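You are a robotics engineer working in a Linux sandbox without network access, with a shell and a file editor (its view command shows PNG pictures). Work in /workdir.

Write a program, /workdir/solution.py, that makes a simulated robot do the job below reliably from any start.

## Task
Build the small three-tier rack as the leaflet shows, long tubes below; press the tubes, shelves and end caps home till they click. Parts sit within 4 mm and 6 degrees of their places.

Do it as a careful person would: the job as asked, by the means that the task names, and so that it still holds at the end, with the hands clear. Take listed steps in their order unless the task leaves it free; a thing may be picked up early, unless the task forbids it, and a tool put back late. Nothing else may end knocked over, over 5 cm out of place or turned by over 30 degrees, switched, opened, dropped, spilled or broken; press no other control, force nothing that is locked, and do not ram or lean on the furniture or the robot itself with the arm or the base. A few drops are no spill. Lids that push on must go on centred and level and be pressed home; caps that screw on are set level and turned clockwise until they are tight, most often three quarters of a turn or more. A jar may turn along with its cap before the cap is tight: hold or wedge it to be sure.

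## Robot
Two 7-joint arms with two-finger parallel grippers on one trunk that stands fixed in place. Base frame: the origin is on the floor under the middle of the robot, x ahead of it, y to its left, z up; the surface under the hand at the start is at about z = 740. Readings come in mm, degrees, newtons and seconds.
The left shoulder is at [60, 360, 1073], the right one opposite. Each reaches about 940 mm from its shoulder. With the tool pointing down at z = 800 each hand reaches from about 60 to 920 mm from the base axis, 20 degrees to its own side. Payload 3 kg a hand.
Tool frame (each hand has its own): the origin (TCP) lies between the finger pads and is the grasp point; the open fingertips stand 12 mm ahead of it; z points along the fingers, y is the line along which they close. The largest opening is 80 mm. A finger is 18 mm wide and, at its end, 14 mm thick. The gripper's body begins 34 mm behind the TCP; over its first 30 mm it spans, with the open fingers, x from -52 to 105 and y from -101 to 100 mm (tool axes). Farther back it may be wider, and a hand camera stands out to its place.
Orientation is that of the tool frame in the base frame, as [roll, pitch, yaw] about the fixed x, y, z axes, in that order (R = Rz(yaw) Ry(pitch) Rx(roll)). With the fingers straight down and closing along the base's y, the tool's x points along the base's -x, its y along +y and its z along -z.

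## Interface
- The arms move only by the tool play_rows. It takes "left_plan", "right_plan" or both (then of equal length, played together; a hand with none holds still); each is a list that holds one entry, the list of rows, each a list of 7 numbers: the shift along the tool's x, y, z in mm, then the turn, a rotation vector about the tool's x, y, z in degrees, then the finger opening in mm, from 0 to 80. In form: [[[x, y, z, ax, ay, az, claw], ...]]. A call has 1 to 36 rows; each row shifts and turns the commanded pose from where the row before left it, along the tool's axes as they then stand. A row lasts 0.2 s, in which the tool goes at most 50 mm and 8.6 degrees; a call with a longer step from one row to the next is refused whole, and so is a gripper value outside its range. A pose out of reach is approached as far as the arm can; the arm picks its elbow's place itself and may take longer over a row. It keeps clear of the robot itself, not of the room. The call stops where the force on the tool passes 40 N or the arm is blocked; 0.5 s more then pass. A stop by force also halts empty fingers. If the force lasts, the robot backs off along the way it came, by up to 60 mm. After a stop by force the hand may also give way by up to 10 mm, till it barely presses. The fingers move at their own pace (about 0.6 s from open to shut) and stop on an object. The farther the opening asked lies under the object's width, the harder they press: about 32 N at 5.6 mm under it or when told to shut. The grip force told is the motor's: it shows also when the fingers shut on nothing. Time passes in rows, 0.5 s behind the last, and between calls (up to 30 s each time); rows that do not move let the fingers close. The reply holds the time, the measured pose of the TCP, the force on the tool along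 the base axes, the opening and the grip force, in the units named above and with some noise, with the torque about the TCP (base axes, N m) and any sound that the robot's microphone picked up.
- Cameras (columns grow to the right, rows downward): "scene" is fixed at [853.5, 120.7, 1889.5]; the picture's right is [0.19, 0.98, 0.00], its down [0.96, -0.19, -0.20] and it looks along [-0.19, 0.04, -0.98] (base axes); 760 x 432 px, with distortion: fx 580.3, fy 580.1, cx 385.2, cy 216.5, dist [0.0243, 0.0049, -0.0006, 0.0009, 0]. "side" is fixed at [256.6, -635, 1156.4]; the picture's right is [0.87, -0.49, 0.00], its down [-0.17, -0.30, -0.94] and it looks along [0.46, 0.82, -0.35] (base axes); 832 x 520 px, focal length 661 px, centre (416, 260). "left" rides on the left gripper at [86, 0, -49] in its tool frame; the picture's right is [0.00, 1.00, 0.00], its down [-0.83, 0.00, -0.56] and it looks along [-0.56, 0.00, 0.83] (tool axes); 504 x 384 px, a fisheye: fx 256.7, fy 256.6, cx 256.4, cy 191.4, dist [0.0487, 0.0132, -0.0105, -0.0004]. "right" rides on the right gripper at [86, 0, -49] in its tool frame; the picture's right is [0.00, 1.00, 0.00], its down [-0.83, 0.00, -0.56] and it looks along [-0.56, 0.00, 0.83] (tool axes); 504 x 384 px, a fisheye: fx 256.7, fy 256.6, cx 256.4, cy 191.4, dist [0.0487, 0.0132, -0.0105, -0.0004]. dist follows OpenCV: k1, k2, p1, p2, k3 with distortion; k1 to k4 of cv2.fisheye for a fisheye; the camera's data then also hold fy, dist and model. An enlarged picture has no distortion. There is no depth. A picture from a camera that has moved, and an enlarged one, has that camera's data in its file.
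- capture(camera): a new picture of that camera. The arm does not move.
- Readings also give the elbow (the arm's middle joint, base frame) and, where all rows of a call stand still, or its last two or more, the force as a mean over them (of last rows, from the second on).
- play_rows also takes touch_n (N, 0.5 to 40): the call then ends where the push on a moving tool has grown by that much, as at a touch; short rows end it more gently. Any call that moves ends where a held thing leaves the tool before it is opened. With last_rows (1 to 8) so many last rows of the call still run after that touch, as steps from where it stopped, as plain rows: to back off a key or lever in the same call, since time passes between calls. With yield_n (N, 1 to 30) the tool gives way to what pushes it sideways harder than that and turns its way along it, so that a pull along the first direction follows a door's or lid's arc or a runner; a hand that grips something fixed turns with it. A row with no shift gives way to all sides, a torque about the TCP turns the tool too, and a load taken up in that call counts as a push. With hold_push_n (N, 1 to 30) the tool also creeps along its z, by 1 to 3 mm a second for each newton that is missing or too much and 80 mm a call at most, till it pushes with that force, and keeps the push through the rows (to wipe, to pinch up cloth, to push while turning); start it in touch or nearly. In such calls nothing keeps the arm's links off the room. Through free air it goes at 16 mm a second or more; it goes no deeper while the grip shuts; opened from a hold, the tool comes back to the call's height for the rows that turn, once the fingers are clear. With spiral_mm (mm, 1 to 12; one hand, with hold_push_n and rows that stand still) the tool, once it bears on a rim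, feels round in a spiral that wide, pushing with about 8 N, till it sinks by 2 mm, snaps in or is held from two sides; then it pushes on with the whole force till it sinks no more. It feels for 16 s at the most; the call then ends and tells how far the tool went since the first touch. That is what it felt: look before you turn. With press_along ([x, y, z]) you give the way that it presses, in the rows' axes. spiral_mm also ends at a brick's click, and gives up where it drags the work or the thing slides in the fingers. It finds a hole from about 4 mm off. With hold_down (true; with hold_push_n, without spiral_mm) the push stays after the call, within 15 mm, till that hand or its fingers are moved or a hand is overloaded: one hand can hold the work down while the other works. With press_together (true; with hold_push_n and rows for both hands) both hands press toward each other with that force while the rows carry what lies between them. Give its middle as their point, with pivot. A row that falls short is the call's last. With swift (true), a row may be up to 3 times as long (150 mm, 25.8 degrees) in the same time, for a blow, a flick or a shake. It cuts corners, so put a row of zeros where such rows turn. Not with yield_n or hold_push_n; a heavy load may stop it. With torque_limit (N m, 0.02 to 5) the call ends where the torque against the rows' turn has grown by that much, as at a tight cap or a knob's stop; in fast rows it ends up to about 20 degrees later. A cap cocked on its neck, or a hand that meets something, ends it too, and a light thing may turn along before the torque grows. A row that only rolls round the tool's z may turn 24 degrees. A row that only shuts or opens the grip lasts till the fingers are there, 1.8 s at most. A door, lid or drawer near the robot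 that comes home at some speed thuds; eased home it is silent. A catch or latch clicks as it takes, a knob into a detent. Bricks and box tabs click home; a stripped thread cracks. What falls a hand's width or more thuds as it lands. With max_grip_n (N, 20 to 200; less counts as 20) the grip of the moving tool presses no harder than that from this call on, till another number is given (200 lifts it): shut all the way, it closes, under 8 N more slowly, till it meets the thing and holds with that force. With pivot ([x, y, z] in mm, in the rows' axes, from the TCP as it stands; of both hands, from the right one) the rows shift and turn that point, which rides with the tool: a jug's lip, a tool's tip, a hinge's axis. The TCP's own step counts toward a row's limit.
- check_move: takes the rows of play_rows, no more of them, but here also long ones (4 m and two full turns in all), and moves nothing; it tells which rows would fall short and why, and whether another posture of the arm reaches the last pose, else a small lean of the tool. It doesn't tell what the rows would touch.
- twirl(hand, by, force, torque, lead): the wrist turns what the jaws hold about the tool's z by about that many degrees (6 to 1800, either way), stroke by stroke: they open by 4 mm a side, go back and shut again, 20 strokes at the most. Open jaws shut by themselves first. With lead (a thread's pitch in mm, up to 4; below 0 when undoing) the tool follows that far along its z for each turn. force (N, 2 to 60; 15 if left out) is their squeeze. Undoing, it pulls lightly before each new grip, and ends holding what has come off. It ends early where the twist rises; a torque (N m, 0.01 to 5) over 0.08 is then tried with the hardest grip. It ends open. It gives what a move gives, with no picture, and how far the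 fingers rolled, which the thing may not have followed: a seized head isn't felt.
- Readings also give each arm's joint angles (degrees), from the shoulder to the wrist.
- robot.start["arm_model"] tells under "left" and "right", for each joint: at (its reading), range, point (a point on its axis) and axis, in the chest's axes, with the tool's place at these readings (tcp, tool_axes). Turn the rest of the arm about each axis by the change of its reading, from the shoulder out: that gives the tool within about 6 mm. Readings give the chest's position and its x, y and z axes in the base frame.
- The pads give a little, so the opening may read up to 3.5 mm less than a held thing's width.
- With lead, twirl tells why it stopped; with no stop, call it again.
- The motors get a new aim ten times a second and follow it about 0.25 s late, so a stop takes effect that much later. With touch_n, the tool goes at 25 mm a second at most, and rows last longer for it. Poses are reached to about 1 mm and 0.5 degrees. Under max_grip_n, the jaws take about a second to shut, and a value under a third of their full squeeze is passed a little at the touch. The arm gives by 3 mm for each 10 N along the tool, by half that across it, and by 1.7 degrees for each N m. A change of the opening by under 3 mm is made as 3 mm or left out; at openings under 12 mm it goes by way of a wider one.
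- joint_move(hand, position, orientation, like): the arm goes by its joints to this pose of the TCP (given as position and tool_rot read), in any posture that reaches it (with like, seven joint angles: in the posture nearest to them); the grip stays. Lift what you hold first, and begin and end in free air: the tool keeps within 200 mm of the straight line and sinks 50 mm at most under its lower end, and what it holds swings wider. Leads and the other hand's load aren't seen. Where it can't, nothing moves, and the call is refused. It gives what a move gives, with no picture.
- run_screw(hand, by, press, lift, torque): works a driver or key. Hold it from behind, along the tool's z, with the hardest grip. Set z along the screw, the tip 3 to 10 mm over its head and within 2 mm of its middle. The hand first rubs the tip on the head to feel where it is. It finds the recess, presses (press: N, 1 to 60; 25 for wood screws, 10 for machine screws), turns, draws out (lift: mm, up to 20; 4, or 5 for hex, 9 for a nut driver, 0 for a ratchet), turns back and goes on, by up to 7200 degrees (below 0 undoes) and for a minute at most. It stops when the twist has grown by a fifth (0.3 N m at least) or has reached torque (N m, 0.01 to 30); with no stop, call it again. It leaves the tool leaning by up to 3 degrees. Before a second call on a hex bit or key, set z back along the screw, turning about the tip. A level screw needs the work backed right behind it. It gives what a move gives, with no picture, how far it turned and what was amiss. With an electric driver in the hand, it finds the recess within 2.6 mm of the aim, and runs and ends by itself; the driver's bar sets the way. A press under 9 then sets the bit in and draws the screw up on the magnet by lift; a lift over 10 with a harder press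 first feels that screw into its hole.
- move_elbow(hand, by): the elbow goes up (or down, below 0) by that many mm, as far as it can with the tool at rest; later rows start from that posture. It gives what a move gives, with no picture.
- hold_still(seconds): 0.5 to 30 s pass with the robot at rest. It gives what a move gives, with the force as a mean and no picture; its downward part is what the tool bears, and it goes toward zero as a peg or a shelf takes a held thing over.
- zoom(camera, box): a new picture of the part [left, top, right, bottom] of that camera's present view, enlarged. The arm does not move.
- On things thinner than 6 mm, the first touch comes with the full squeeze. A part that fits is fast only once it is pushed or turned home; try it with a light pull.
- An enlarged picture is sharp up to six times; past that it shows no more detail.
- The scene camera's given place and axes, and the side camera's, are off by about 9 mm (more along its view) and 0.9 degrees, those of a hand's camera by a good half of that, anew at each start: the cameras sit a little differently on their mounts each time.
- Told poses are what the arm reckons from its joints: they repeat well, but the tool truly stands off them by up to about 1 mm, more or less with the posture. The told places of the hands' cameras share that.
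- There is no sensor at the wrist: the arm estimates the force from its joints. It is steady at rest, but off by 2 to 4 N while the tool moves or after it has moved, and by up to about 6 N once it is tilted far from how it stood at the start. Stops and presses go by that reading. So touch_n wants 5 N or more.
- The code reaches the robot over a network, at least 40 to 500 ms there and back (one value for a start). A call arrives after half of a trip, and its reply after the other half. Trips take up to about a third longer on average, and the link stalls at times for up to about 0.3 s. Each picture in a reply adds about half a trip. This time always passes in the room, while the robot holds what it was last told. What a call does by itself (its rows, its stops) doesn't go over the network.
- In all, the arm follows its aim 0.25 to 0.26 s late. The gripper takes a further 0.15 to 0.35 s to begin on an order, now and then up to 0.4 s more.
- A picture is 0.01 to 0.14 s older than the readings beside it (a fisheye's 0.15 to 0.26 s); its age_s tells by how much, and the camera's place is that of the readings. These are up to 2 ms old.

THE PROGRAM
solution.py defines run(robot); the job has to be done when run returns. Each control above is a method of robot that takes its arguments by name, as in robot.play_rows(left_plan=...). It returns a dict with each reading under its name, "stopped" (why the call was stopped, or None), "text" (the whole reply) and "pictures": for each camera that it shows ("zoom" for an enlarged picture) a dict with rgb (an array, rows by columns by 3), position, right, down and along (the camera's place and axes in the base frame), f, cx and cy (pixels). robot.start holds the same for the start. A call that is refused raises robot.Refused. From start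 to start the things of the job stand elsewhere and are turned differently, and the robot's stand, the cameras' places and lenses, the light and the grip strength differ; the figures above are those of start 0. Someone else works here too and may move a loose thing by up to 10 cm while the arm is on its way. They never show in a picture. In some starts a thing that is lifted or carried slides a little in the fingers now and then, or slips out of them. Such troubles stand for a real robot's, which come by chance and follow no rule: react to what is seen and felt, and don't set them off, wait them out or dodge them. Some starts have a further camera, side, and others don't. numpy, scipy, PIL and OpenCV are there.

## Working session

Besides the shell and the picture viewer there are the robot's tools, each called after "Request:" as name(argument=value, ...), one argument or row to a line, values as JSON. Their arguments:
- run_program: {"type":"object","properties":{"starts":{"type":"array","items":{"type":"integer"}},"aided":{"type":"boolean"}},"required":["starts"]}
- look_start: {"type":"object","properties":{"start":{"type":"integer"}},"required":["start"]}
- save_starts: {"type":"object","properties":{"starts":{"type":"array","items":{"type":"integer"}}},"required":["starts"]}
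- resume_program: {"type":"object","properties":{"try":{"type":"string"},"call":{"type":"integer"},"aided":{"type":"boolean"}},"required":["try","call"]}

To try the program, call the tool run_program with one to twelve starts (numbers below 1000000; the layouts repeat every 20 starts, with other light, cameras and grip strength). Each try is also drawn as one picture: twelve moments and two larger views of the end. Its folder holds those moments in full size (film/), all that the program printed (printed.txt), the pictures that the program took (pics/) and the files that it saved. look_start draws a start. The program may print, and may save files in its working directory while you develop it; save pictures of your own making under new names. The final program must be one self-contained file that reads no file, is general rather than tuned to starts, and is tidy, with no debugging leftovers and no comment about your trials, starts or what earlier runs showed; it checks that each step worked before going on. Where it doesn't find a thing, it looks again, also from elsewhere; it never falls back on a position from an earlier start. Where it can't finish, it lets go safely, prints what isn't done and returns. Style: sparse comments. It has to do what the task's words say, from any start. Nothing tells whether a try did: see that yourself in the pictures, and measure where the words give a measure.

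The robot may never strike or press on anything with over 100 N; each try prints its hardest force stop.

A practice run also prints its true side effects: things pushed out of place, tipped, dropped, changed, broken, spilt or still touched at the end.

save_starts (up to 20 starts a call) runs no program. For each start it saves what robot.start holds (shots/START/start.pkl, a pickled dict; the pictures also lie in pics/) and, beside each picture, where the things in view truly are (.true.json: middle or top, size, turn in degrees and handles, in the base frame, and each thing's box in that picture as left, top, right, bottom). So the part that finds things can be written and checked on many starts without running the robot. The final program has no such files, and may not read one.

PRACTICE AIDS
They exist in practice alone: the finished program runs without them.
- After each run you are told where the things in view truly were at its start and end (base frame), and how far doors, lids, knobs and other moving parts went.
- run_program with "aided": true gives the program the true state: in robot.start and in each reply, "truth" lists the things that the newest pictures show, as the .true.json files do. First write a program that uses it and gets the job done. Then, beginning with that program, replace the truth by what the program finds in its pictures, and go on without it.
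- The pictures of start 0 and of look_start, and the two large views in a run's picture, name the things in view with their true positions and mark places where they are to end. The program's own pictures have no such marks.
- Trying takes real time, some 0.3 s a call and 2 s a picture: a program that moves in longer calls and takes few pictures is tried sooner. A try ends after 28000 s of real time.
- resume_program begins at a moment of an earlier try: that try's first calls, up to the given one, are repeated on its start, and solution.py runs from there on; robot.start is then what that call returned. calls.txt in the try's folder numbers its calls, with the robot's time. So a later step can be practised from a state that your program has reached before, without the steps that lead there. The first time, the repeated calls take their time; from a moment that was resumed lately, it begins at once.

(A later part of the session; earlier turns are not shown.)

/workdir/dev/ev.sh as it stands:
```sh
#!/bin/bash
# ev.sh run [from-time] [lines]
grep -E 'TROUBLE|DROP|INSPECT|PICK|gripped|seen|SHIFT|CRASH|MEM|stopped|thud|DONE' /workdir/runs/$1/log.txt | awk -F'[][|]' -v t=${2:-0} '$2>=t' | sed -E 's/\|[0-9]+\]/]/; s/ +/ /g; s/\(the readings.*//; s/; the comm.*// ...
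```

```bash
cd /workdir; sed -n 1,280p src/f_job.py
```

```text
# ---------------------------------------------------------------- the job

LOOKOUTS = [(480, 370, -12), (660, 370, 0), (640, 90, 0), (470, 90, -12)]
LOOKOUT_HEIGHT, LOOKOUT_SHIFTS = 1100, (0, 45, -35)
STEPS = [LONG] * 4 + [PANEL] * 2 + [BLUE] + [SHORT] * 4 + [PANEL] * 2 + [RED] + [CAP] * 4
NUDGES = [(0, 0), (0, 0), (2.5, 0), (-2.5, 0), (0, 2), (0, -2)]


def around(T, low, high):
    return apply(T, Box(low, high).corners())


class Job:
    def __init__(self, robot):
        self.arms = [Arm(robot, "left"), Arm(robot, "right")]
        self.planner = Planner(self.arms)
        self.world = self.site = self.to_press = self.dropped = None
        self.todo = list(STEPS)
        self.just_surveyed, self.shifts = False, 0

    # ------------------------------------------------------------ getting about

    def park(self, arm):
        if not arm.parked:
            arm.follow((self.world.route(arm, arm.home) if self.world else []) + [arm.home])
            arm.straighten()
            arm.parked = True

    def travel(self, arm, goal, rest=2):
        for other in self.arms:
            if other is not arm:
                self.park(other)
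        step = 21 if arm.load else 40
        arm.follow(self.world.route(arm, goal) if self.world else [goal], step)
        arm.straighten()
        arm.follow([goal], step, rest=rest)

    # ------------------------------------------------------------ looking

    def wide_views(self, shift):
        views = []
        for arm in sorted(self.arms, key=lambda arm: arm.parked):
            for x, y, tilt in LOOKOUTS:
                self.travel(arm, down((x + shift, (y - shift) * arm.sign, LOOKOUT_HEIGHT), 0, tilt))
                views.append(arm.look())
        return views

    def missing(self):
        """How many parts of each kind are needed but not known to stand anywhere."""
        needed = Counter(self.todo + [BLOCK] + [BLACK] * (not self.world.rack))
        return needed - Counter(part.kind for part in self.world.parts)

    def take_stock(self, views):
        """Finds the table and the large parts anew. Returns leads to the small parts, likeliest first."""
        keep_views(self, views)  # dev
        rack = self.world and self.world.rack
        blockers, standing, parts = [], [], []
        if rack:
            self.find_rack(nearest(views, rack.deck.T, 1)[0], wide=True)
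            blockers, standing = rack.block(rack.surface[:, 2].max()), [rack.deck]
        survey = Survey(views, blockers)
        for kind in [kind for kind in (RED, BLUE) if kind in self.todo] + [BLOCK] + [BLACK] * (not rack):
            T = survey.find_large(kind, footprint(standing + parts, 40))
            parts += [] if T is None else [Part(kind, T)]
        room = self.world.room if rack else Room(survey.table_top(parts), (-540, 540))
        self.world, self.just_surveyed = World(room, parts, rack), True
        self.last_survey = map_picture(survey, room)  # dev
        allowed = (room.edge_distance > 6) & ~footprint(standing + parts, 8)
        tubes = [tube for block in self.world.of(BLOCK) for tube in survey.find_tubes(block) if tube.kind in self.todo]
        lying = survey.find_lying(self.todo[0], allowed, models(parts)) if rack and self.todo[0] in TUBES else []
        return survey.find_small(self.missing(), allowed, models(parts + tubes)) + lying + tubes

    def first_stock(self, views):
        for lead in self.take_stock(views):
            if lead.kind in self.missing() and not lead.lean:
                self.world = self.world.with_part(lead)
        show_world(self, self.last_survey)  # dev

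    def on_top_of_things(self, views):
        """Leads to missing panels and caps on a shelf or on the block."""
        survey, rack = Survey(views), self.world.rack
        for thing in self.world.of(BLUE, RED, BLOCK) + ([rack.deck] if rack and rack.deck.kind is not BLACK else []):
            floor = thing.T[2, 3] - TABLE + (BLOCK.height if thing.kind is BLOCK else CLOTH_HEIGHT)
            if PANEL in self.missing() or CAP in self.missing():
                yield from survey.find_small(self.missing(), footprint([thing], 0), floor=floor)[:2]

    def survey(self):
        """Looks over the whole table anew. Small parts that aren't where they were get a close look."""
        views, tried = [], []
        for shift in LOOKOUT_SHIFTS:
            views += self.wide_views(shift)
            known = [part for part in self.world.parts if part.kind in SMALL]
            leads = self.take_stock(views)
            for part in known:
                if any(part.near(lead, 6) for lead in leads):
                    self.world = self.world.with_part(part)
            for lead in chain(leads, known, self.on_top_of_things(views)):
                settled = self.world.parts + [part for part in tried if part.lean == lead.lean]
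                if lead.kind in self.missing() and not any(lead.near(part, 15) for part in settled):
                    tried += [] if self.inspect(lead) else [lead]
            show_world(self, self.last_survey)  # dev
            if not self.missing():
                return
            print("Not found yet:", ", ".join(kind.name for kind in self.missing()))

    def viewpoints(self, arm, centre, distance, lowest, wishes):
        """Tool poses that look at the centre, as near to each wish (turn, tilt, slant) as can be, and their cost."""
        options, poses = list(product(range(-80, 81, 10), (-15, 0, 10, 20, 30), (24, 34))), []
        for turn, tilt, slant in options:
            R = down((0, 0, 0), arm.heading(centre) + turn, tilt)[:3, :3]
            ray = R @ [-np.sin(np.radians(slant)), 0, np.cos(np.radians(slant))]
            poses.append(frame(centre - distance * ray - R @ arm.mount[:3, 3], R))
        poses, rack = np.array(poses), self.world.rack
        costs = np.where(poses[:, 2, 3] < lowest, np.inf, self.world.costs(arm, poses, arm.opening, margin=30))
        if rack:
            costs += 30 * hidden(rack.block(rack.deck.T[2, 3]), (poses @ arm.mount)[:, :3, 3], centre, 12)
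        costs = costs + norm((np.array(options) - np.array(wishes)[:, None]) / (5, 3, 6), axis=2)
        return poses[costs.argmin(1)], costs.min(1).sum()

    def close_views(self, T, low, high, tilt=0):
        """Enlarged pictures of a box from two sides, by the hand that gets there best."""
        centre, sides, views = apply(T, np.add(low, high) / 2), ((-45, tilt, 24), (45, tilt, 24)), []
        options = [(*self.viewpoints(arm, centre, distance, centre[2] + 70, sides), arm)
                   for distance in (190, 260, 340) for arm in self.arms]
        poses, cost, arm = min(options, key=lambda option: option[1] + option[0][:, 2, 3].mean() / 30)
        log('close', arm.side, cost)
        for pose in poses if np.isfinite(cost) else ():
            self.travel(arm, pose)
            views.append(arm.look(around(T, low, high)))
        return views

    def inspect(self, lead):
        """Looks at a small part closely. If it is there, it joins the world as it stands or lies."""
        kind, blockers = lead.kind, self.world.beside(lead)
        views = self.close_views(lead.T, kind.box.lo - 20, kind.box.hi + 20)
        if not views:
            return False
        ways = [(0, 0), (180, 0), *product((90, 134), range(0, 360, 20))] if kind is CAP else [(lead.lean, 0)]
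        guesses = [Part(kind, lead.stand @ flat(0, 0, 0, turn) @ resting(kind, lean)) for lean, turn in ways]
        fits = sorted((locate_part(views, guess, 12, 10, blockers=blockers) for guess in guesses), key=lambda f: -f[1])
        part, quality = likeliest((Part(kind, T), agreement(views, Part(kind, T), blockers)) for T, _ in fits[:6])
        for view in views: show(view, 'inspect', quality, (kind.model, part.T))  # dev
        log('INSPECT', kind.name, quality, part.xy, part.lean, yaw_of(part.T), versus(kind, part.T))
        if quality > 0.43:
            self.world = self.world.with_part(part)
        return quality > 0.43

    def calibrate(self, arm, target, fittings=()):
        """Measures how the hand's camera is mounted by looking at one thing from several sides."""
        model = target.kind.model + placed(models(fittings), inv(target.T))
        height = max(part.kind.height for part in [target, *fittings])
        T, sightings = target.T, []
        wishes = (0, 0, 24), (-80, 0, 24), (0, 30, 24), (80, 0, 24)
        for pose in self.viewpoints(arm, apply(T, UP * height / 2), 225 + height / 3, TABLE + height + 45, wishes)[0]:
            self.travel(arm, pose)
            x, y = np.array(target.kind.size[:2]) / 2 + 12
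            view = arm.look(around(T, (-x, -y, 0), (x, y, height)))
            guesses = [T] + [slide(view, model, raised(T, dz), 14, 2, (-1.5, 0, 1.5))[0] for dz in (-6, 0, 6)]
            seen, quality = likeliest(fit([view], model, guess, [9] * 3 + [1] * 3, (8, 6, 4, 3, 2)) for guess in guesses)
            show(view, 'cal', quality, (model, seen))  # dev
            if quality > 0.5:
                points, tangents = view.outline(model, seen)
                sightings.append((view, points, *view.edges_near(seen, points, tangents, 2)))
                arm.error[:], T = solve_mounting(sightings, model, T, arm.error)
            log('mount', arm.side, arm.error, T[:3, 3], yaw_of(T), quality)
        if len(sightings) < 3:
            raise Trouble(f"the {target.kind.name} isn't where it was")

    def calibrate_hands(self):
        for arm, kind in zip(self.arms, (BLACK, BLOCK)):
            if not self.world.of(kind):
                raise Trouble(f"the {kind.name} isn't in sight")
            self.calibrate(arm, self.world.of(kind)[0], self.world.of(*TUBES) if kind is BLOCK else ())

    def find_rack(self, view, blockers=(), wide=False):
        rack = self.world.rack
        T, quality = locate([view], rack.model, rack.deck.T, 6, 2, 4, blockers=[*blockers, *rack.clutter])
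        if wide:
            guess = slide(view, rack.model, rack.deck.T, 110, 5, range(-48, 49, 4), blockers=blockers)[0]
            clutter = placed(rack.clutter, guess @ inv(rack.deck.T))
            T, quality = likeliest([(T, quality), locate([view], rack.model, guess, 6, 3, blockers=[*blockers, *clutter])])
        show(view, 'rack', quality, (rack.model, T))  # dev
        log('rack', quality, T[:3, 3], yaw_of(T), T[:3, 3] - rack.deck.T[:3, 3])
        if quality < 0.35:
            raise Trouble("the rack isn't where it was")
        rack.deck.T = flat(*T[:2, 3], rack.deck.T[2, 3], yaw_of(T))

    def find_part(self, arm, part):
        """Measures the part from close by. Unless all was just surveyed, a poor match means that it was moved."""
        kind = part.kind
        view = arm.look(around(part.T, kind.box.lo - (8, 8, 0), kind.box.hi + (8, 8, 0)))
        T, quality = locate_part([view], part, 7, 3.5, blockers=self.world.beside(part))
        show(view, 'pick', quality, (kind.model, T))  # dev
        log('seen', kind.name, quality, T[:3, 3], yaw_of(T), T[:3, 3] - part.T[:3, 3], versus(kind, T))
        if quality < (0.3 if self.just_surveyed else 0.6 if kind in SHELVES else 0.42):
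            self.world = self.world.without(part)
            raise Trouble(f"the {kind.name} isn't where it was")
        part.T = T

    def measure_load(self, arm, view):
        kind = arm.load.kind
        T, quality = find_held(view, kind, arm.taken, arm.knocked)
        log('held', kind.name, quality, untwist(T @ inv(arm.taken)))
        show(view, 'held', quality, (kind.model, view.tool @ T))  # dev
        if quality < 0.2:
            raise Trouble(f"the {kind.name} sits badly in the fingers")
        arm.load.T = T
        log('   true', versus(kind, view.tool @ T, view.tool))

    # ------------------------------------------------------------ handling

    def pick(self, move):
        arm, part, grip, name = move.arm, move.part, move.grip, move.part.kind.name
        log('PICK', name, arm.side, part.xy, move.cost, yaw_of(move.grasp), 180 - lean_of(move.grasp), 'SLEEVE' * (grip is BY_SLEEVE), 'ASIDE' * (move.seat is None))
        offset = inv(part.T) @ move.grasp
        arm.opening, arm.grip, arm.knocked, arm.clicked = grip.opening, grip, False, False
        self.travel(arm, raised(move.grasp, grip.hover))
        self.find_part(arm, part)
        self.just_surveyed = False
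        grasp = part.T @ offset
        above = raised(grasp, part.kind.height - grip.spot[2] + 20)
        arm.follow([above], 15)
        if arm.lower(above, grasp, 5) > 3:
            raise Trouble(f"the fingers met something over the {name}")
        arm.set_opening(0)
        log('gripped', arm.read('grip_width'), arm.pose[2, 3] - grasp[2, 3])
        if not arm.holds():
            arm.set_opening(grip.opening)
            self.world = self.world.without(part)
            raise Trouble(f"the fingers missed the {name}")
        arm.taken = inv(arm.pose) @ part.T
        arm.taken[1, 3] -= apply(arm.taken, offset[:3, 3])[1]
        arm.load, self.world = Part(part.kind, arm.taken), self.world.without(part)
        arm.lift(32, 12)

    def set_down(self, arm, goal):
        """Stands the load on the table. A part that had toppled is looked at afterwards."""
        load, kind, righting = arm.load, arm.load.kind, arm.grip in TOPPLED.values()
        goal = self.world.best_goal(arm, load, goal, arm.grip)[1]
        self.travel(arm, raised(goal, 35) @ inv(load.T))
        if kind in GRIPS and not righting:
            self.measure_load(arm, arm.look(apply(arm.pose, load.surface)))
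        tool = goal @ inv(load.T)
        arm.follow([raised(tool, 30)], 10)
        if arm.lower(raised(tool, 30), raised(tool, -1), 4, 6) > 5:
            raise Trouble(f"something is under the {kind.name}")
        arm.release()
        part = arm.let_go.at_rest(TABLE if righting else goal[2, 3])
        if not righting:
            self.world = self.world.with_part(part)
        arm.lift(kind.height - arm.grip.spot[2] + 35, 15)
        if righting and not self.inspect(part):
            raise Trouble(f"the {kind.name} isn't where it was set down")

    def hand_over(self, move):
        """Passes a panel that was taken lying to the other hand, which can stand it up. Returns the rest of the move."""
        giver, taker = move.arm, self.arms[1 - self.arms.index(move.arm)]
        giving, taking, panel = meeting(giver, giver.load.T)
        upright, back = down(MEETING_PLACE), flat(0, 0, -60)
        self.travel(giver, upright, rest=0)
        giver.follow([giving], 20)
        taker.grip, taker.opening, taker.knocked = GRIPS[PANEL], 36, True
        taker.follow([taking @ back])
        try:
            if not taker.follow([taking], 5, touch_n=8):
                taker.set_opening(0)
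            log('handover', taker.read('grip_width'), taker.read('force'), untwist(inv(taking) @ taker.pose), untwist(inv(giving) @ giver.pose))
            if taker.holds():
                taker.taken = inv(taker.pose) @ panel
                taker.load = Part(PANEL, taker.taken)
                giver.release()
        finally:
            holder, other = (taker, giver) if taker.load else (giver, taker)
            other.set_opening(other.grip.opening)
            other.follow([other.pose @ back, other.home], 25)
            holder.follow([upright])
        return replace(move, arm=holder, goal=move.goal if holder is taker else move.part.T)
```

```bash
cd /workdir; sed -n 280,540p src/f_job.py; cat src/z_dev.py
```

```text
    def back_off(self):
        """Lowers a load that is still held till it rests on something, lets go, and lifts the hands."""
        for arm in self.arms:
            if arm.load:
                arm.lower(arm.pose, raised(arm.pose, TABLE - apply(arm.pose, arm.load.surface)[:, 2].min()))
                arm.release()
            if not arm.parked:
                arm.set_opening(max(arm.opening, 13))
                arm.lift(40, 12)

    # ------------------------------------------------------------ fitting

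    def align(self, arm, seat, gap):
        """Hovers over the seat, measures load and rack in one picture, and returns the tool pose that seats the load."""
        rack, load, kind = self.world.rack, arm.load, arm.load.kind
        self.travel(arm, raised(rack.deck.T @ seat, gap) @ inv(load.T))
        x, y = np.array(kind.size[:2]) / 2 + 25
        most_lean = 0.8 if kind in SHELVES else 3 if kind is CAP else 1.2
        most_turn = 0.3 if kind in SHELVES else 0.7 if kind is PANEL else np.inf
        for attempt in range(4):
            if attempt:
                arm.follow([raised(rack.deck.T @ seat, gap) @ inv(load.T)], 10, rest=2)
            view = arm.look(around(rack.deck.T @ seat, (-x, -y, 10 - seat[2, 3]), (x, y, gap + kind.height)))
            self.measure_load(arm, view)
            held = arm.pose @ load.T
            self.find_rack(view, placed(kind.model, held))
            off = untwist(inv(rack.deck.T @ seat) @ held)
            log('align', off)
            if norm(off[:2]) < 5 and norm(off[3:5]) < most_lean and abs(off[5]) < most_turn:
                break
        return frame((rack.deck.T @ seat - held)[:3, 3]) @ arm.pose

    def insert(self, arm, seat):
        """Brings the load onto its seat and lets go; a tube or cap only once it has clicked."""
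        rack, kind = self.world.rack, arm.load.kind
        goal = rack.goal(kind, seat)
        seat = seat @ inv(goal) @ self.world.best_goal(arm, arm.load, goal, arm.grip)[1]
        entry, stop = rack.entry(kind), max(rack.shortfall(kind), 1.5)
        gap = entry + (0.3 * kind.height if kind in TUBES else 25 if kind is CAP else 9)
        for nudge in NUDGES:
            tool = self.align(arm, seat, gap)
            tool[:2, 3] += tool[:2, :2] @ nudge * (0.5 if kind is CAP else 1)
            short = arm.lower(raised(tool, gap), raised(tool, stop), 3)
            log('short', short, arm.read('force'), arm.read('wrist_torque'))
            entered = short < (2.5 if kind is CAP else 9 if kind in TUBES else 6)
            if arm.clicked and kind in ROUND or entered and self.settle(arm, seat):
                break
            arm.knocked = True
            arm.follow([raised(tool, gap)], 8)
        else:
            raise Trouble(f"the {kind.name} won't go onto its seat")
        if kind is not PANEL:
            self.count_in(kind, seat, arm.clicked)
        arm.release()
        arm.follow([raised(tool, entry * (kind is PANEL) + 50)], 15, rest=2 * (kind is PANEL))
        if kind is PANEL and not self.find_on_seat(arm, kind, seat):
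            raise Trouble("the side panel isn't on its tubes")

    def settle(self, arm, seat):
        """Pushes a tube or cap till it clicks, or sees that a shelf lies on all four tubes."""
        kind = arm.load.kind
        if kind not in ROUND:
            return kind is PANEL or self.lies_level(arm, seat)
        for force in (13, 22) if kind is CAP else (19, 27):
            touched = arm.follow([raised(arm.pose, -13)], 1.5, touch_n=force)
            log('press', arm.clicked, touched, arm.read('force'))
            if arm.clicked or not touched:
                break
        return arm.clicked

    def count_in(self, kind, seat, home):
        self.world = self.world.with_rack(self.world.rack.plus(kind, seat))
        self.todo.pop(0)
        if not home:
            self.to_press = Part(kind, HERE if kind in SHELVES else seat)
        log('DONE', kind.name, len(self.todo))

    def lies_level(self, arm, seat):
        self.measure_load(arm, arm.look(apply(arm.pose, arm.load.surface)))
        held = arm.pose @ arm.load.T
        log('level', lean_of(held), held[2, 3] - (self.world.rack.deck.T @ seat)[2, 3])
        return lean_of(held) < 2 and held[2, 3] - (self.world.rack.deck.T @ seat)[2, 3] < 5.5

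    def find_on_seat(self, arm, kind, seat):
        """Looks for a part that is no longer held on its seat, or on top of what leads to it."""
        rack, entry = self.world.rack, self.world.rack.entry(kind)
        T, low, high = rack.deck.T @ seat, kind.box.lo - 12, kind.box.hi + (12, 12, entry)
        outline = dict(blockers=placed(rack.model, rack.deck.T), silhouette=kind.dark)

        def best_fit(views):
            guesses = [raised(T, dz) for dz in (*range(0, int(rack.shortfall(kind)) + 8, 4), entry)]
            guesses += slide(views[0], kind.model, raised(T, entry), 8, 1, **outline)
            return likeliest(fit(views, kind.model, guess, (1.5, 1.5, 2, 0.1, 0.1, 0.3), (4, 3, 2, 2), **outline)
                             for guess in guesses)

        views = [arm.look(around(T, low, high))]
        seen, quality = best_fit(views)
        if quality < 0.55 or FORCE_SECOND:
            log('down1', quality, seen[2, 3] - T[2, 3])
            views = self.close_views(T, low, high, tilt=20) or views
            seen = best_fit(views)[0]
            quality = agreement(views, Part(kind, seen), outline["blockers"])
        height = seen[2, 3] - T[2, 3]
        for view in views: show(view, 'down', quality, (kind.model, seen))  # dev
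        log('down', quality, height, versus(kind, seen))
        if quality < 0.4:
            return False
        if height < 0.75 * entry:
            self.count_in(kind, seat, height < 4 if kind is PANEL else arm.clicked)
        else:
            self.world = self.world.with_part(Part(kind, level(seen)))
        return True

    def fell_onto_seat(self, arm, kind, seat):
        rack = self.world.rack
        way = raised(rack.deck.T @ seat, rack.entry(kind) + 60)[:3, 3] - (arm.pose @ arm.taken)[:3, 3]
        if norm(way[:2]) > 60:
            return False
        arm.set_opening(arm.grip.opening)
        arm.follow([raised(arm.pose, max(way[2], 0)), frame(way) @ arm.pose], 15, rest=2)
        return self.find_on_seat(arm, kind, seat)

    def press(self, part):
        """Presses a part that rests on its seat home with shut fingertips."""
        kind = part.kind
        top = apply(self.world.rack.deck.T @ part.T, UP * (CLOTH_HEIGHT if kind in SHELVES else kind.height))
        poses = np.array([down(top + 12 * UP, yaw) for yaw in range(0, 360, 10)])
        options = [(self.world.costs(arm, poses, 0, 45) + arm.parked, arm) for arm in self.arms]
        costs, arm = min(options, key=lambda option: option[0].min())
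        tool = poses[costs.argmin()]
        arm.opening, arm.clicked = 0, False
        self.travel(arm, raised(tool, 45), rest=0)
        for force in (28, 35):
            arm.follow([raised(tool, 14)], 15)
            arm.lower(raised(tool, 14), raised(tool, -20), 2, force)
            log('pressed', arm.clicked, arm.pose[2, 3] - tool[2, 3], arm.read('force'))
            if arm.clicked:
                break
        else:
            print(f"The {kind.name} was pressed, but no click was heard.")
        self.to_press = None
        arm.follow([raised(tool, 45)], 15)

    # ------------------------------------------------------------ the whole

    def deliver(self, move, origin):
        """Places what the hand has taken, or else puts it back."""
        arm, kind = move.arm, move.part.kind
        for attempt in range(3):
            try:
                if attempt:
                    arm.lift(min(70, 1150 - arm.pose[2, 3]), 15)
                if attempt and move.seat is not None:
                    arm.follow([arm.pose], rest=2)
                    self.find_rack(arm.look(), placed(arm.load.kind.model, arm.pose @ arm.load.T), wide=True)
                return self.set_down(arm, move.goal) if move.seat is None else self.insert(arm, move.seat)
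            except Trouble as trouble:
                if isinstance(trouble, Slipped) and move.seat is not None and self.fell_onto_seat(arm, kind, move.seat):
                    return None
                if not arm.load:
                    self.dropped = arm.let_go.at_rest(TABLE)
                    raise
                print("Trouble:", trouble)
                log('TROUBLE', str(trouble))
        self.set_down(arm, origin)
        raise Trouble(f"the {kind.name} had to be put back")

    def shift_rack(self):
        """Carries the whole rack away from a part that fell too near it to be seen or taken."""
        world = self.world
        hiding = self.dropped and self.dropped.kind in self.missing()
        move = self.planner.shift_rack(world.with_part(self.dropped) if hiding else world, self.todo)
        if not move:
            raise Trouble("the rack can't be moved")
        self.shifts += 1
        self.world, move.arm.let_go = World(world.room, world.parts + [move.part]), move.part
        try:
            self.pick(move)
            self.set_down(move.arm, move.goal)
        finally:
            self.back_off()
            self.world = world.with_rack(world.rack.moved_to(move.arm.let_go.T))
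        self.survey()

    def step(self):
        if self.to_press:
            return self.press(self.to_press)
        if not self.world.rack and not self.world.of(BLACK):
            raise Trouble("no black shelf in sight")
        if not self.world.rack and (self.site is None or self.just_surveyed):
            self.site = self.planner.choose_site(self.world, self.todo)
        move = self.planner.next_move(self.world, self.site, self.todo)
        if move:
            self.pick(move)
            if move.grip is TOPPLED[PANEL]:
                move = self.hand_over(move)
            return self.deliver(move, move.goal if move.part.lean else move.part.T)
        if self.world.rack and self.just_surveyed and self.shifts < 2:
            return self.shift_rack()
        raise Trouble(f"no {(self.todo[0] if self.world.rack else BLACK).name} that can be placed")

    def persist(self, step):
        for attempt in range(5):
            try:
                if attempt:
                    self.back_off()
                    self.survey()
                return step()
            except Trouble as trouble:
                print("Trouble:", trouble)
                log('TROUBLE', str(trouble))
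        raise Trouble("too many troubles")

    def build(self):
        views = []
        for shift in LOOKOUT_SHIFTS:
            views += self.wide_views(shift)
            self.first_stock(views)
            if self.world.of(BLACK) and self.world.of(BLOCK):
                break
        self.persist(self.calibrate_hands)
        self.first_stock(views)
        if self.missing():
            self.survey()
        checkpoint(self, views)  # dev
        for _ in range(60):
            self.persist(self.step)
            if not self.todo and not self.to_press:
                return
        raise Trouble("too many moves")

    def withdraw(self):
        for arm in self.arms:
            for _ in range(3):
                try:
                    if arm.load:
                        self.back_off()
                    self.park(arm)
                except Trouble as trouble:
                    print("Trouble:", trouble)


def run(robot):
    job = Job(robot)
    try:
        job.build()
        print("The rack is built.")
    except (Trouble, robot.Refused) as trouble:
        print(f"Stopped: {trouble}. Not fitted:", ", ".join(kind.name for kind in job.todo))
    job.withdraw()

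import pickle, time, sys, os
np.set_printoptions(precision=2, suppress=True, linewidth=200)
LOG = open('log.txt', 'w')
T0, COUNT, CLOCK, TRUTH = time.time(), [0], [0], {}
def log(*a): print(f'[{CLOCK[0]:.0f}|{time.time()-T0:.0f}]', *[x if isinstance(x, (str, bool)) else np.round(x, 2) for x in a], flush=True, file=LOG)
def trace(arm, goal, options):
    r = arm.reading; CLOCK[0] = r['time_s']; e = untwist(inv(goal) @ arm.pose)
    extra = {k: v for k, v in r.items() if not k.startswith(('left', 'right', 'chest')) and k not in ('text', 'pictures', 'time_s', 'stopped', 'truth') and not k.startswith(('hardest', 'stops so'))}
    q = arm.read('joint angles')
    if extra or r['stopped'] or norm(e[:3]) > 2.5 or norm(e[3:]) > 1 or abs(q[4]) > 45:
        log('   ..', arm.side, arm.pose[:3, 3], e, arm.read('force'), arm.read('grip_width'), (r['stopped'] or '')[:90], str(extra or '')[:200], str(q) if abs(q[4]) > 45 else '')
def show(view, tag, quality, *items):
    COUNT[0] += 1; im = np.ascontiguousarray(view.picture['rgb'][:, :, ::-1])
    for model, T in items:
        P, _ = view.outline(model, T)
        for u in view.project(apply(T, P)): cv2.circle(im, (int(u[0] * 16), int(u[1] * 16)), 12, (0, 255, 255), -1, cv2.LINE_AA, 4)
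    cv2.putText(im, f'{quality:.2f}', (4, im.shape[0] - 8), 0, .6, (255, 0, 255), 2)
    cv2.imwrite(f'o{COUNT[0]:03d}_{tag}.jpg', im); log('   pic', f'o{COUNT[0]:03d}_{tag}')
    if SAVE: pickle.dump((view.picture, view.tool, view.error.copy(), view.fingers[0][0].lo[1], [T for _, T in items]), open(f'o{COUNT[0]:03d}_{tag}.pkl', 'wb'))
def map_picture(S, room):
    im = np.dstack([S.layer('dark', 26), S.layer('table', 0) * .4 + room.top * .3, S.layer('wood', 24) * .5 + S.layer('red', 24)]) * 255; return np.ascontiguousarray(im.clip(0, 255).astype(np.uint8))
def show_world(job, im):
    w = job.world; COUNT[0] += 1; im = im.copy()
    for p in w.parts + ([w.rack.deck] if w.rack else []):
        c = (apply(p.T, p.kind.box.corners()[[0, 2, 6, 4]])[:, :2] - ORIGIN) / CELL; cv2.polylines(im, [np.int32(c[:, ::-1].round())], True, (255, 255, 255), 1)
    cv2.imwrite(f'o{COUNT[0]:03d}_map.png', im[::-1, ::-1])
    log('WORLD', f'o{COUNT[0]:03d}', str([(p.kind.name[:5], *np.round(p.xy).astype(int).tolist()) for p in w.parts]))
def keep_views(job, views):
    pickle.dump(([(v.picture, v.tool, 0 if v.error is job.arms[0].error else 1) for v in views], [a.error for a in job.arms], TRUTH), open(f'survey{COUNT[0]:03d}.pkl', 'wb'))
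def checkpoint(job, views):
    w = job.world; pickle.dump((w.room.top, [(p.kind.name, p.T) for p in w.parts], TRUTH), open('world.pkl', 'wb'))
    if STOP == 'survey': raise Trouble('checkpoint')
def versus(kind, T, tool=None):
    c = apply(T, [0, 0, kind.height / 2]); ts = [t for t in LAST if all(w in t['name'] for w in kind.name.split())]
    if not ts: return '-'
    t = min(ts, key=lambda t: norm(t['centre'] - c)); d = t['centre'] - c
    if norm(d) > 120: return '-'
    if tool is not None: d = d @ tool[:3, :3]
    return f"T{np.round(d, 1)} tilt {t['tilt']}/{lean_of(T):.1f} dyaw {wrap(t['yaw'] - yaw_of(T), 180):.0f}"
class Spy:
    def __init__(s, r): s.r = r
    def __getattr__(s, k):
        f = getattr(s.r, k)
        if not callable(f) or k == 'Refused': return f
        def g(**a):
            r = f(**a)
            if k in ('capture', 'zoom'):
                for t in r.get('truth') or []: TRUTH[(t['name'], tuple(t['centre']))] = t
                LAST[:] = r.get('truth') or []
            return r
        return g
LAST = []
FORCE_SECOND = True
_run = run
def run(robot):
    try: _run(Spy(robot))
    except Exception:
        import traceback; traceback.print_exc(file=LOG); LOG.flush(); print('CRASH', traceback.format_exc().splitlines()[-1])
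    import resource; log('MEM', resource.getrusage(resource.RUSAGE_SELF).ru_maxrss // 1024, time.process_time())

# practice harness: lets go of a load on purpose to exercise the recovery
def harness():
    rng = np.random.default_rng(); left = [4]
    chance = {CAP: .3, PANEL: .3, LONG: .06, SHORT: .06, BLACK: .2, BLUE: .2, RED: .2}
    _pick, _play = Job.pick, Arm.play
    def pick(self, move):
        move.arm.fuse = None
        if left[0] and move.grip not in TOPPLED.values() and rng.random() < chance[move.part.kind]:
            move.arm.fuse = int(rng.integers(2, 22))
        _pick(self, move)
    def play(self, poses, **options):
        if self.load and getattr(self, 'fuse', None) is not None and 'touch_n' not in options:
            if len(poses) <= self.fuse: self.fuse -= len(poses)
            else:
                k, self.fuse = self.fuse, None; left[0] -= 1; batch = poses[:k + 3]
                rows = [[*map(float, untwist(inv(a) @ b)), 0.0 if i < k else float(self.grip.widths[1] + 6)] for i, (a, b) in enumerate(zip([self.pose] + batch, batch))]
                self.robot.play_rows(**{self.side + '_plan': [rows]})
                self.reading = self.robot.hold_still(seconds=.5)
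                log('DROP', self.load.kind.name, self.pose[:3, 3]); self.pushing_at = None
                return _play(self, [self.pose])
        return _play(self, poses, **options)
    Job.pick, Arm.play = pick, play

def shifter():
    _step, at = Job.step, [[14, 13], [7, 6], [4, 3, 2]]
    rng = np.random.default_rng(); at = [int(rng.choice(a)) for a in at]
    def step(self):
        if len(self.todo) in at and not self.to_press:
            at.remove(len(self.todo)); self.just_surveyed = True; log('SHIFT', len(self.todo)); return self.shift_rack()
        return _step(self)
    Job.step = step

def toppler():
    rng = np.random.default_rng(); left = [2]
    chance = {CAP: .2, PANEL: .4, LONG: .04, SHORT: .04}
    _pick, _play = Job.pick, Arm.play
    def pick(self, move):
        move.arm.fuse = None
        if left[0] and move.grip in GRIPS.values() and rng.random() < chance.get(move.part.kind, 0):
            move.arm.fuse = int(rng.integers(7, 16))
        _pick(self, move)
    def play(self, poses, **options):
        if self.load and getattr(self, 'fuse', None) is not None and 'touch_n' not in options:
            if len(poses) <= self.fuse: self.fuse -= len(poses)
            else:
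                k, self.fuse = self.fuse, None; left[0] -= 1; kind = self.load.kind
                if k: _play(self, poses[:k])
                side = rng.choice([-1, 1]); turn = [7 * side, 0, 0] if kind is PANEL else [0, -8, 0]; n = 4 if kind in (PANEL, LONG, SHORT) else 6
                up = list(-self.pose[2, :3] * -25); go = lambda rows: self.robot.play_rows(**{self.side + '_plan': [[[float(v) for v in r] for r in rows]]})
                w = self.grip.widths[1] + 14
                go([[0, 0, 0, *turn, 0]] * n); go([[0] * 6 + [w]] * 4)
                go([[0, 0, 0, *-np.array(turn), w]] * n); go([[0] * 7])
                self.reading = self.robot.hold_still(seconds=.5)
                log('DROP', kind.name, self.pose[:3, 3]); self.pushing_at = None
                return _play(self, [self.pose])
        return _play(self, poses, **options)
    Job.pick, Arm.play = pick, play
```

```bash
cd /workdir; for s in 108 110 115; do echo "== $s"; grep -E 'handover|DROP|down|TROUBLE' runs/035_start$s/log.txt | grep -v pic | cut -c1-170; done; echo; echo == 114; dev/ev.sh 035_start114 0 200 | grep -vE 'gripped|seen' | tail -40
```

```text
== 108
[497|641] DROP side panel [732.8 183.4 881.1]
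[507|642] TROUBLE the side panel left the fingers
[608|757] DROP side panel [560.  160.  911.4]
[618|757] TROUBLE the side panel left the fingers
[736|888] down1 0.57 -0.85
[746|897] down 0.75 0.59 T[-0.4 -0.7 -0.6] tilt 0/0.0 dyaw -0
[781|934] down1 0.72 -0.44
[791|946] down 0.76 1.05 T[-0.4  0.2 -1.1] tilt 0/0.0 dyaw 0
[831|987] handover 2.6 [ 0.1 -1.5  3.9] [-0.43 -0.21  1.18 -0.03 -0.09 -0.05] [-0.02  0.07 -0.09  0.    0.07  0.34]
[1087|1303] down1 0.69 -0.81
[1098|1313] down 0.85 0.45 T[-0.6 -0.3 -0.4] tilt 0/0.0 dyaw 1
[1098|1313] TROUBLE no side panel that can be placed
[1177|1402] TROUBLE the fingers missed the rack
[1353|1647] handover 2.6 [-1.1  0.3  0.6] [-1.26  0.35 -0.93  0.38 -0.03 -0.3 ] [-0.26 -0.14 -0.12  0.1  -0.35 -0.11]
[1444|1761] down1 0.51 -0.58
[1456|1771] down 0.78 0.05 T[ 1.1 -0.1 -0.1] tilt 180/0.0 dyaw -1
[1470|1785] TROUBLE the red shelf left the fingers
[1537|1862] TROUBLE the fingers met something over the red shelf
[1664|2009] TROUBLE the end cap left the fingers
[1811|2164] TROUBLE the end cap left the fingers
[2022|2384] TROUBLE the end cap left the fingers
[2202|2586] TROUBLE the end cap isn't where it was
== 110
[146|363] DROP side panel [ 574.2 -255.1  848.2]
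[154|363] TROUBLE the side panel left the fingers
[493|1203] DROP side panel [ 539.1 -135.   869.7]
[502|1204] TROUBLE the side panel left the fingers
[951|1846] down1 0.9 1.3
[966|1861] down 0.81 -0.23 T[-0.8 -0.4  0.2] tilt 0/0.0 dyaw -0
[1004|1916] down1 0.81 -0.48
[1015|1929] down 0.89 -0.46 T[-1.  -0.1  0.5] tilt 180/0.0 dyaw -0
[1249|2240] down1 0.75 0.55
[1257|2249] down 0.88 0.94 T[ 0.5 -0.4 -0.9] tilt 180/0.0 dyaw -0
[1292|2288] down1 0.84 1.09
[1308|2300] down 0.96 -0.28 T[-0.4 -0.3  0.3] tilt 0/0.0 dyaw 0
== 115
[278|467] DROP end cap [578.6 325.2 818. ]
[290|467] TROUBLE the end cap left the fingers
[706|862] down1 0.77 -0.23
[715|872] down 0.78 0.86 T[-1.3 -0.6 -0.9] tilt 0/0.0 dyaw -0
[736|891] DROP side panel [ 424.5 -153.4  911.2]
[745|892] TROUBLE the side panel left the fingers
[860|1048] handover 2.5 [ 0.7 -0.4 -0.4] [-1.27 -0.35  0.59  0.18  0.16  0.16] [-0.35  0.   -0.11  0.12 -0.22  0.28]
[917|1107] down1 0.75 -0.16
[928|1116] down 0.81 1.18 -
[1137|1406] down1 0.68 -0.0
[1155|1424] down 0.73 0.71 T[ 0.6 -1.2 -0.7] tilt 0/0.0 dyaw 0
[1155|1425] TROUBLE no side panel that can be placed
[1315|1663] handover 2.5 [-1.2 -0.7  0.3] [-1.88  0.35  0.96  0.18  0.02  0.3 ] [ 0.69  0.14  0.13 -0.09 -0.17  0.35]
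[1379|1758] down1 0.68 -0.39
[1388|1768] down 0.82 0.95 -
[1394|1773] TROUBLE the red shelf isn't where it was

== 114
[105] PICK side panel right [426.99 30.68] 1.33 59.66 0.0 ASIDE
[157] .. right [ 706. -231.5 785.6] [-0.92 -0.22 -2.37 -0.36 -0.07 -0.32] [ 0.5 -0.5 0.2] 2.4 stopped in row 9 (right hand): the force on the tool changed by as much as was asked; the {'stop
[160] PICK side panel left [ 479.15 -138.74] 4.84 -4.08 0.0 ASIDE
[180] DROP side panel [483.5 36.4 862.1]
[188] TROUBLE the side panel left the fingers
[254] INSPECT side panel 0.82 [485.76 96.92] 90 87.34 T[ 0.2 -0.9 0. ] tilt 90/90.0 dyaw -0
[254] PICK side panel right [ 498.41 -218.54] 3.92 -28.3 0.0 ASIDE
[298] DROP side panel [ 533.1 -210.2 848.6]
[306] TROUBLE the side panel left the fingers
[368] INSPECT side panel 0.78 [ 513.05 -263.3 ] 90 69.31 T[-1.1 0.3 0. ] tilt 90/90.0 dyaw -55
[368] TROUBLE no black shelf that can be placed
[428] TROUBLE no black shelf that can be placed
[497] TROUBLE no black shelf that can be placed
[530] MEM 275 244.47
```

```bash
cd /workdir; echo == 112; dev/ev.sh 035_start112 0 200 | grep -vE 'gripped|seen' | tail -25; echo == 113;  dev/ev.sh 035_start113 0 400 | grep -vE 'gripped' | sed -n 1,110p | cut -c1-150
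```

```text
== 112
[931] .. left [512. 84.7 966.5] [ -1.65 0.65 -10.79 -0. -0.3 -0. ] [-1. 0.5 1. ] 9.1 stopped in row 9 (left hand): the force on the tool changed by as much as was asked; the c {'heard': 'sna
[931] DONE short tube 8
[934] PICK short tube left [705.84 117.69] 0.0 -22.9 0.0 
[962] .. left [406.9 88.3 967.3] [ -0.42 0.63 -10.9 0.1 -0.1 0.1 ] [-0.3 -0.3 1.2] 9.1 stopped in row 9 (left hand): the force on the tool changed by as much as was asked; the c {'heard': 's
[962] DONE short tube 7
[966] PICK side panel left [652.15 271.68] 1.65 -45.27 0.0 
[1013] DONE side panel 6
[1013] TROUBLE no side panel that can be placed
[1086] INSPECT side panel 0.66 [439.59 621.94] 90 176.39 T[ 0.4 1.1 -1. ] tilt 90/90.0 dyaw 90
[1086] PICK rack right [457.17 -17.67] 0.08 -1.4 0.0 ASIDE
[1114] .. right [ 568.1 -122.3 981.7] [-0.54 -0.51 -4.5 -0.6 0.3 -0.04] [ 1.3 0.6 -0.8] 9.1 stopped in row 9 (right hand): the force on the tool changed by as much as was asked; the {'stoppe
[1189] INSPECT side panel 0.65 [439.63 621.87] 90 176.38 T[ 0.4 1.1 -1. ] tilt 90/90.0 dyaw 90
[1189] PICK rack right [500.01 -30.81] 0.02 12.53 0.0 ASIDE
[1217] .. right [ 567.8 -122. 980.6] [ 0.05 -0.14 -4.1 -0.6 0.4 -0.14] [ 1. -0.4 -1.8] 9.1 stopped in row 9 (right hand): the force on the tool changed by as much as was asked; the {'stopped
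[1293] INSPECT side panel 0.67 [439.68 621.98] 90 176.41 T[ 0.3 1. -1. ] tilt 90/90.0 dyaw 90
[1293] TROUBLE no side panel that can be placed
[1367] INSPECT side panel 0.64 [439.69 622.11] 90 176.41 T[ 0.3 0.9 -1. ] tilt 90/90.0 dyaw 90
[1367] TROUBLE no side panel that can be placed
[1445] INSPECT side panel 0.66 [439.76 622. ] 90 176.4 T[ 0.2 1. -1. ] tilt 90/90.0 dyaw 90
[1445] TROUBLE no side panel that can be placed
[1524] INSPECT side panel 0.67 [439.78 621.96] 90 176.42 T[ 0.2 1. -1. ] tilt 90/90.0 dyaw 90
[1524] TROUBLE no side panel that can be placed
[1603] INSPECT side panel 0.68 [439.68 621.95] 90 176.4 T[ 0.3 1.1 -1. ] tilt 90/90.0 dyaw 90
[1603] TROUBLE no side panel that can be placed
[1607] MEM 282 236.55
== 113
[101] PICK side panel left [516.8 9.81] 2.16 -90.41 0.0 ASIDE
[140] seen side panel 0.6 [519.2 11.27 740. ] -0.59 [2.4 1.46 0. ] T[-0.2 -1.3 0. ] tilt 0/0.0 dyaw -0
[160] .. left [632.7 379.6 786.5] [-0.03 0.34 -1.39 -0.2 0.08 -0.05] [ 0.4 -0.1 0.9] 2.2 stopped in row 9 (left hand): the force on the tool changed b
[162] PICK end cap right [530.82 171.18] 3.73 40.0 0.0 ASIDE
[175] seen end cap 0.75 [530.27 171.56 740. ] 0.0 [-0.54 0.38 0. ] T[ 1.7 -0.6 0. ] tilt 0/0.0 dyaw -34
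[193] .. right [ 543.4 -232.1 754.4] [ 0.23 -0.62 -1.02 -0.12 0.01 0. ] [-0.1 0.1 2.2] 23.0 stopped in row 9 (right hand): the force on the tool chang
[195] PICK end cap left [469.48 176.89] 2.24 -20.0 0.0 ASIDE
[206] seen end cap 0.93 [471.54 178.55 740. ] 0.0 [2.06 1.67 0. ] -
[220] .. left [472.1 234.1 754. ] [-0.34 -0.91 -1.18 -0.09 0.04 -0.3 ] [ 0.9 -0.1 0. ] 23.0 stopped in row 9 (left hand): the force on the tool change
[223] PICK end cap left [505.02 120.68] 3.36 -30.0 0.0 ASIDE
[228] seen end cap 0.88 [507.53 121.93 740. ] 0.0 [2.51 1.25 0. ] -
[245] .. left [560.7 487.6 754.3] [ 0.65 -0.33 -1.1 0.13 0.1 -0.1 ] [0.4 1.1 1.6] 23.0 stopped in row 9 (left hand): the force on the tool changed by 
[248] PICK end cap right [449.18 46.04] 2.13 50.0 0.0 ASIDE
[259] seen end cap 0.83 [449. 46.31 740. ] 0.0 [-0.18 0.27 0. ] -
[266] DROP end cap [462. 9.2 817.4]
[277] TROUBLE the end cap left the fingers
[349] INSPECT end cap 0.26 [395.62 399.41] 90 -131.21 -
[363] INSPECT end cap 0.23 [464.49 379.98] 134 169.82 -
[380] INSPECT end cap 0.19 [654.48 519.9 ] 134 157.73 -
[453] INSPECT end cap 0.85 [438.25 -14.5 ] 180 -0.0 -
[453] PICK end cap left [438.25 -14.5 ] 7.04 -45.0 20.0 ASIDE
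[485] seen end cap 0.79 [441.81 -13.04 760. ] -0.0 [3.56 1.46 0. ] -
[501] .. left [477.7 161.3 755.5] [ 1.05 0.01 -1.44 0.37 0.3 0.03] [ 0.5 1.7 -0.6] 22.8 stopped in row 9 (left hand): the force on the tool changed by
[513] INSPECT end cap 0.78 [461.64 170.77] 180 154.91 -
[513] PICK end cap left [461.64 170.77] 6.8 -25.09 45.0 ASIDE
[524] seen end cap 0.54 [461.78 170.43 760. ] 154.91 [ 0.14 -0.34 0. ] -
[551] INSPECT end cap 0.4 [540.21 175.31] 134 -61.04 -
[551] TROUBLE the end cap isn't where it was set down
[623] INSPECT end cap 0.59 [539.16 177.68] 180 0.0 -
[623] PICK end cap left [539.16 177.68] 10.35 -15.0 20.0 ASIDE
[654] seen end cap 0.81 [540.01 177.48 760. ] -0.0 [ 0.85 -0.2 0. ] -
[669] .. left [405.4 106.4 755.3] [ 1.46 0.3 -0.72 0.11 0. -0.05] [ 2.1 1. -0.4] 22.5 stopped in row 9 (left hand): the force on the tool changed by a
[682] INSPECT end cap 0.77 [389.48 116.35] 180 143.79 -
[682] PICK end cap left [389.48 116.35] 7.19 -36.21 45.0 ASIDE
[691] seen end cap 0.36 [389.62 115.9 760. ] 143.79 [ 0.14 -0.45 0. ] -
[691] TROUBLE the end cap isn't where it was
[752] INSPECT end cap 0.6 [389.4 116.54] 180 0.0 -
[752] PICK end cap left [389.4 116.54] 6.17 -30.0 45.0 ASIDE
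[777] seen end cap 0.39 [389.9 115.92 760. ] 0.0 [ 0.5 -0.62 0. ] -
[792] .. left [394.5 96.1 756.1] [-0.49 -0.2 -0.84 -0.03 0.09 -0.17] [ 0.3 -1.5 0.2] 23.1 stopped in row 9 (left hand): the force on the tool changed 
[805] INSPECT end cap 0.64 [409.78 84.03] 180 -38.1 -
[805] PICK end cap left [409.78 84.03] 5.22 -38.1 20.0 ASIDE
[814] seen end cap 0.8 [411.41 83.55 760. ] -38.1 [ 1.62 -0.48 0. ] -
[842] INSPECT end cap 0.76 [407.32 149.08] 180 149.2 -
[842] PICK end cap left [407.32 149.08] 5.96 -30.8 45.0 ASIDE
[851] seen end cap 0.45 [407.41 148.92 760. ] 149.2 [ 0.09 -0.16 0. ] -
[865] .. left [393.9 97.2 757.1] [-0.3 0.31 -1.03 0.24 0.2 0.09] [-0.7 -1.6 0.5] 22.5 stopped in row 9 (left hand): the force on the tool changed by a
[879] INSPECT end cap 0.79 [407.1 83.91] 180 -38.51 -
[879] PICK end cap left [407.1 83.91] 5.2 -38.51 20.0 ASIDE
[889] seen end cap 0.83 [408.08 83.69 760. ] -38.51 [ 0.98 -0.23 0. ] -
[903] .. left [424.1 142.5 755.4] [ 0.43 0.13 -1.23 -0.19 0.2 0.05] [2.2 2.1 0. ] 22.7 stopped in row 9 (left hand): the force on the tool changed by 
[915] INSPECT end cap 0.4 [405.99 152.84] 134 -87.04 -
[915] TROUBLE the end cap isn't where it was set down
[988] INSPECT end cap 0.43 [404.7 153.67] 134 -89.89 -
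[988] PICK end cap left [404.7 153.67] 8.72 -89.89 45.0 ASIDE
[1014] seen end cap 0.29 [403.62 160.7 759.07] -87.39 [-1.07 -0.16 0. ] -
[1014] TROUBLE the end cap isn't where it was
[1081] INSPECT end cap 0.75 [406. 154.13] 180 0.0 -
[1081] PICK end cap left [406. 154.13] 6.26 -30.0 45.0 ASIDE
[1102] seen end cap 0.42 [406.44 154. 760. ] 0.0 [ 0.44 -0.13 0. ] -
[1117] .. left [394.4 96.1 756.3] [-0.1 -0.25 -1.11 0.01 -0.2 0.3 ] [-0.7 -1.2 1.1] 22.7 stopped in row 9 (left hand): the force on the tool changed b
[1130] INSPECT end cap 0.8 [407.29 84.65] 180 -38.5 -
[1130] PICK end cap left [407.29 84.65] 5.2 -38.5 20.0 ASIDE
[1142] seen end cap 0.84 [407.79 84.52 760. ] -38.5 [ 0.5 -0.12 0. ] -
[1156] .. left [424.2 142.1 755.2] [ 0.57 -0.16 -1.9 0.09 0. 0.01] [ 2.3 2.4 -0.6] 23.1 stopped in row 9 (left hand): the force on the tool changed by
[1168] INSPECT end cap 0.78 [410.42 154.45] 180 149.2 -
[1168] PICK end cap left [410.42 154.45] 5.97 -30.8 45.0 ASIDE
[1176] seen end cap 0.27 [407.6 153.66 760. ] 149.2 [-2.82 -0.79 0. ] -
[1176] TROUBLE the end cap isn't where it was
[1242] INSPECT end cap 0.76 [410.62 154.3 ] 180 0.0 -
[1242] PICK end cap left [410.62 154.3 ] 5.28 -30.0 45.0 ASIDE
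[1266] seen end cap 0.35 [410.87 154.16 760. ] 0.0 [ 0.26 -0.14 0. ] -
[1281] .. left [520.1 166.6 756.8] [-0.5 0.12 -0.88 -0.1 0. -0.26] [-0.1 -1.3 1. ] 23.1 stopped in row 9 (left hand): the force on the tool changed by
[1292] INSPECT end cap 0.73 [537.31 163.63] 180 -22.54 -
[1292] PICK end cap left [537.31 163.63] 7.1 -22.54 20.0 ASIDE
[1301] seen end cap 0.74 [538.06 163.56 760. ] -22.54 [ 0.75 -0.07 0. ] -
[1318] .. left [424.9 161. 755.3] [ 1.38 0.68 -1.98 0.27 -0.1 -0.06] [1. 2.9 0. ] 23.0 stopped in row 9 (left hand): the force on the tool changed by 
[1330] INSPECT end cap 0.77 [410.66 172.51] 180 151.6 -
[1330] PICK end cap left [410.66 172.51] 6.02 -43.4 45.0 ASIDE
[1340] seen end cap 0.26 [410.93 172.19 760. ] 151.6 [ 0.27 -0.32 0. ] -
[1340] TROUBLE the end cap isn't where it was
[1408] INSPECT end cap 0.77 [410.77 172.45] 180 0.0 -
[1408] PICK end cap left [410.77 172.45] 6.84 -45.0 45.0 ASIDE
[1427] seen end cap 0.26 [411.22 172.3 760. ] 0.0 [ 0.44 -0.15 0. ] -
[1427] TROUBLE the end cap isn't where it was
[1493] INSPECT end cap 0.42 [409.75 173.68] 180 0.0 -
[1508] INSPECT end cap 0.28 [1044.24 618.68] 90 122.24 -
[1517] INSPECT end cap 0.55 [1045.74 531.69] 90 108.11 -
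[1517] PICK side panel left [ 418.67 -132.28] 5.14 -116.97 0.0 ASIDE
[1555] seen side panel 0.89 [ 421.24 -130.49 740. ] 153.35 [2.57 1.79 0. ] T[-1.2 -0.5 0. ] tilt 0/0.0 dyaw -0
[1579] .. left [507.3 307. 786.5] [-0.37 0.02 -1.37 0.22 0.13 0.05] [0.6 0.2 0.2] 2.4 stopped in row 9 (left hand): the force on the tool changed by a
[1581] PICK black shelf left [664.56 203.46] 0.03 -9.99 0.0 ASIDE
[1585] seen black shelf 0.86 [666.1 204.53 740.02] 80.09 [1.54 1.07 0. ] T[-0.1 -1.5 -0. ] tilt 0/0.0 dyaw -0
[1604] .. left [417.1 2.9 763.5] [-0.59 0.55 -1.44 -0.18 -0.06 -0.35] [0.5 1. 0.4] 7.7 stopped in row 9 (left hand): the force on the tool changed by 
[1606] PICK long tube left [704.58 -82.96] 1.48 -38.05 8.0 
[1611] seen long tube 0.86 [708.86 -81.04 745.02] 91.95 [4.28 1.92 0. ] T[-1.9 -1. -0.5] tilt 0/0.0 dyaw 0
[1630] .. left [573.3 153.9 867.9] [ -2.46 -0.84 -11.17 0. -0.1 0. ] [ 1. 0. -0.1] 9.2 stopped in row 8 (left hand): the force on the tool changed by 
[1630] DONE long tube 17
[1633] PICK long tube right [ 706.21 -130.94] 0.69 51.95 0.0 
[1643] seen long tube 0.79 [ 708.07 -128.87 745.02] 91.95 [1.86 2.07 0. ] T[ 0.9 -1.1 -0.5] tilt 0/0.0 dyaw 0
[1652] DROP long tube [674.3 -47.4 962.6]
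[1661] TROUBLE the long tube left the fingers
[1724] INSPECT end cap 0.74 [410.66 172.27] 180 0.0 -
[1748] INSPECT long tube 0.75 [591.37 -54.37] 90 96.24 T[1.6 0.4 0. ] tilt 90/90.0 dyaw 90
[1748] PICK end cap left [410.66 172.27] 12.92 -60.0 45.0 ASIDE
[1761] seen end cap 0.32 [407.24 173.56 760. ] 0.0 [-3.43 1.29 0. ] -
[1791] INSPECT end cap 0.38 [686.66 233.29] 134 -49.1 -
[1791] TROUBLE the end cap isn't where it was set down
[1868] INSPECT end cap 0.82 [685.49 235.1 ] 180 0.0 -
[1868] PICK end cap left [685.49 235.1 ] 11.44 -75.0 45.0 ASIDE
```

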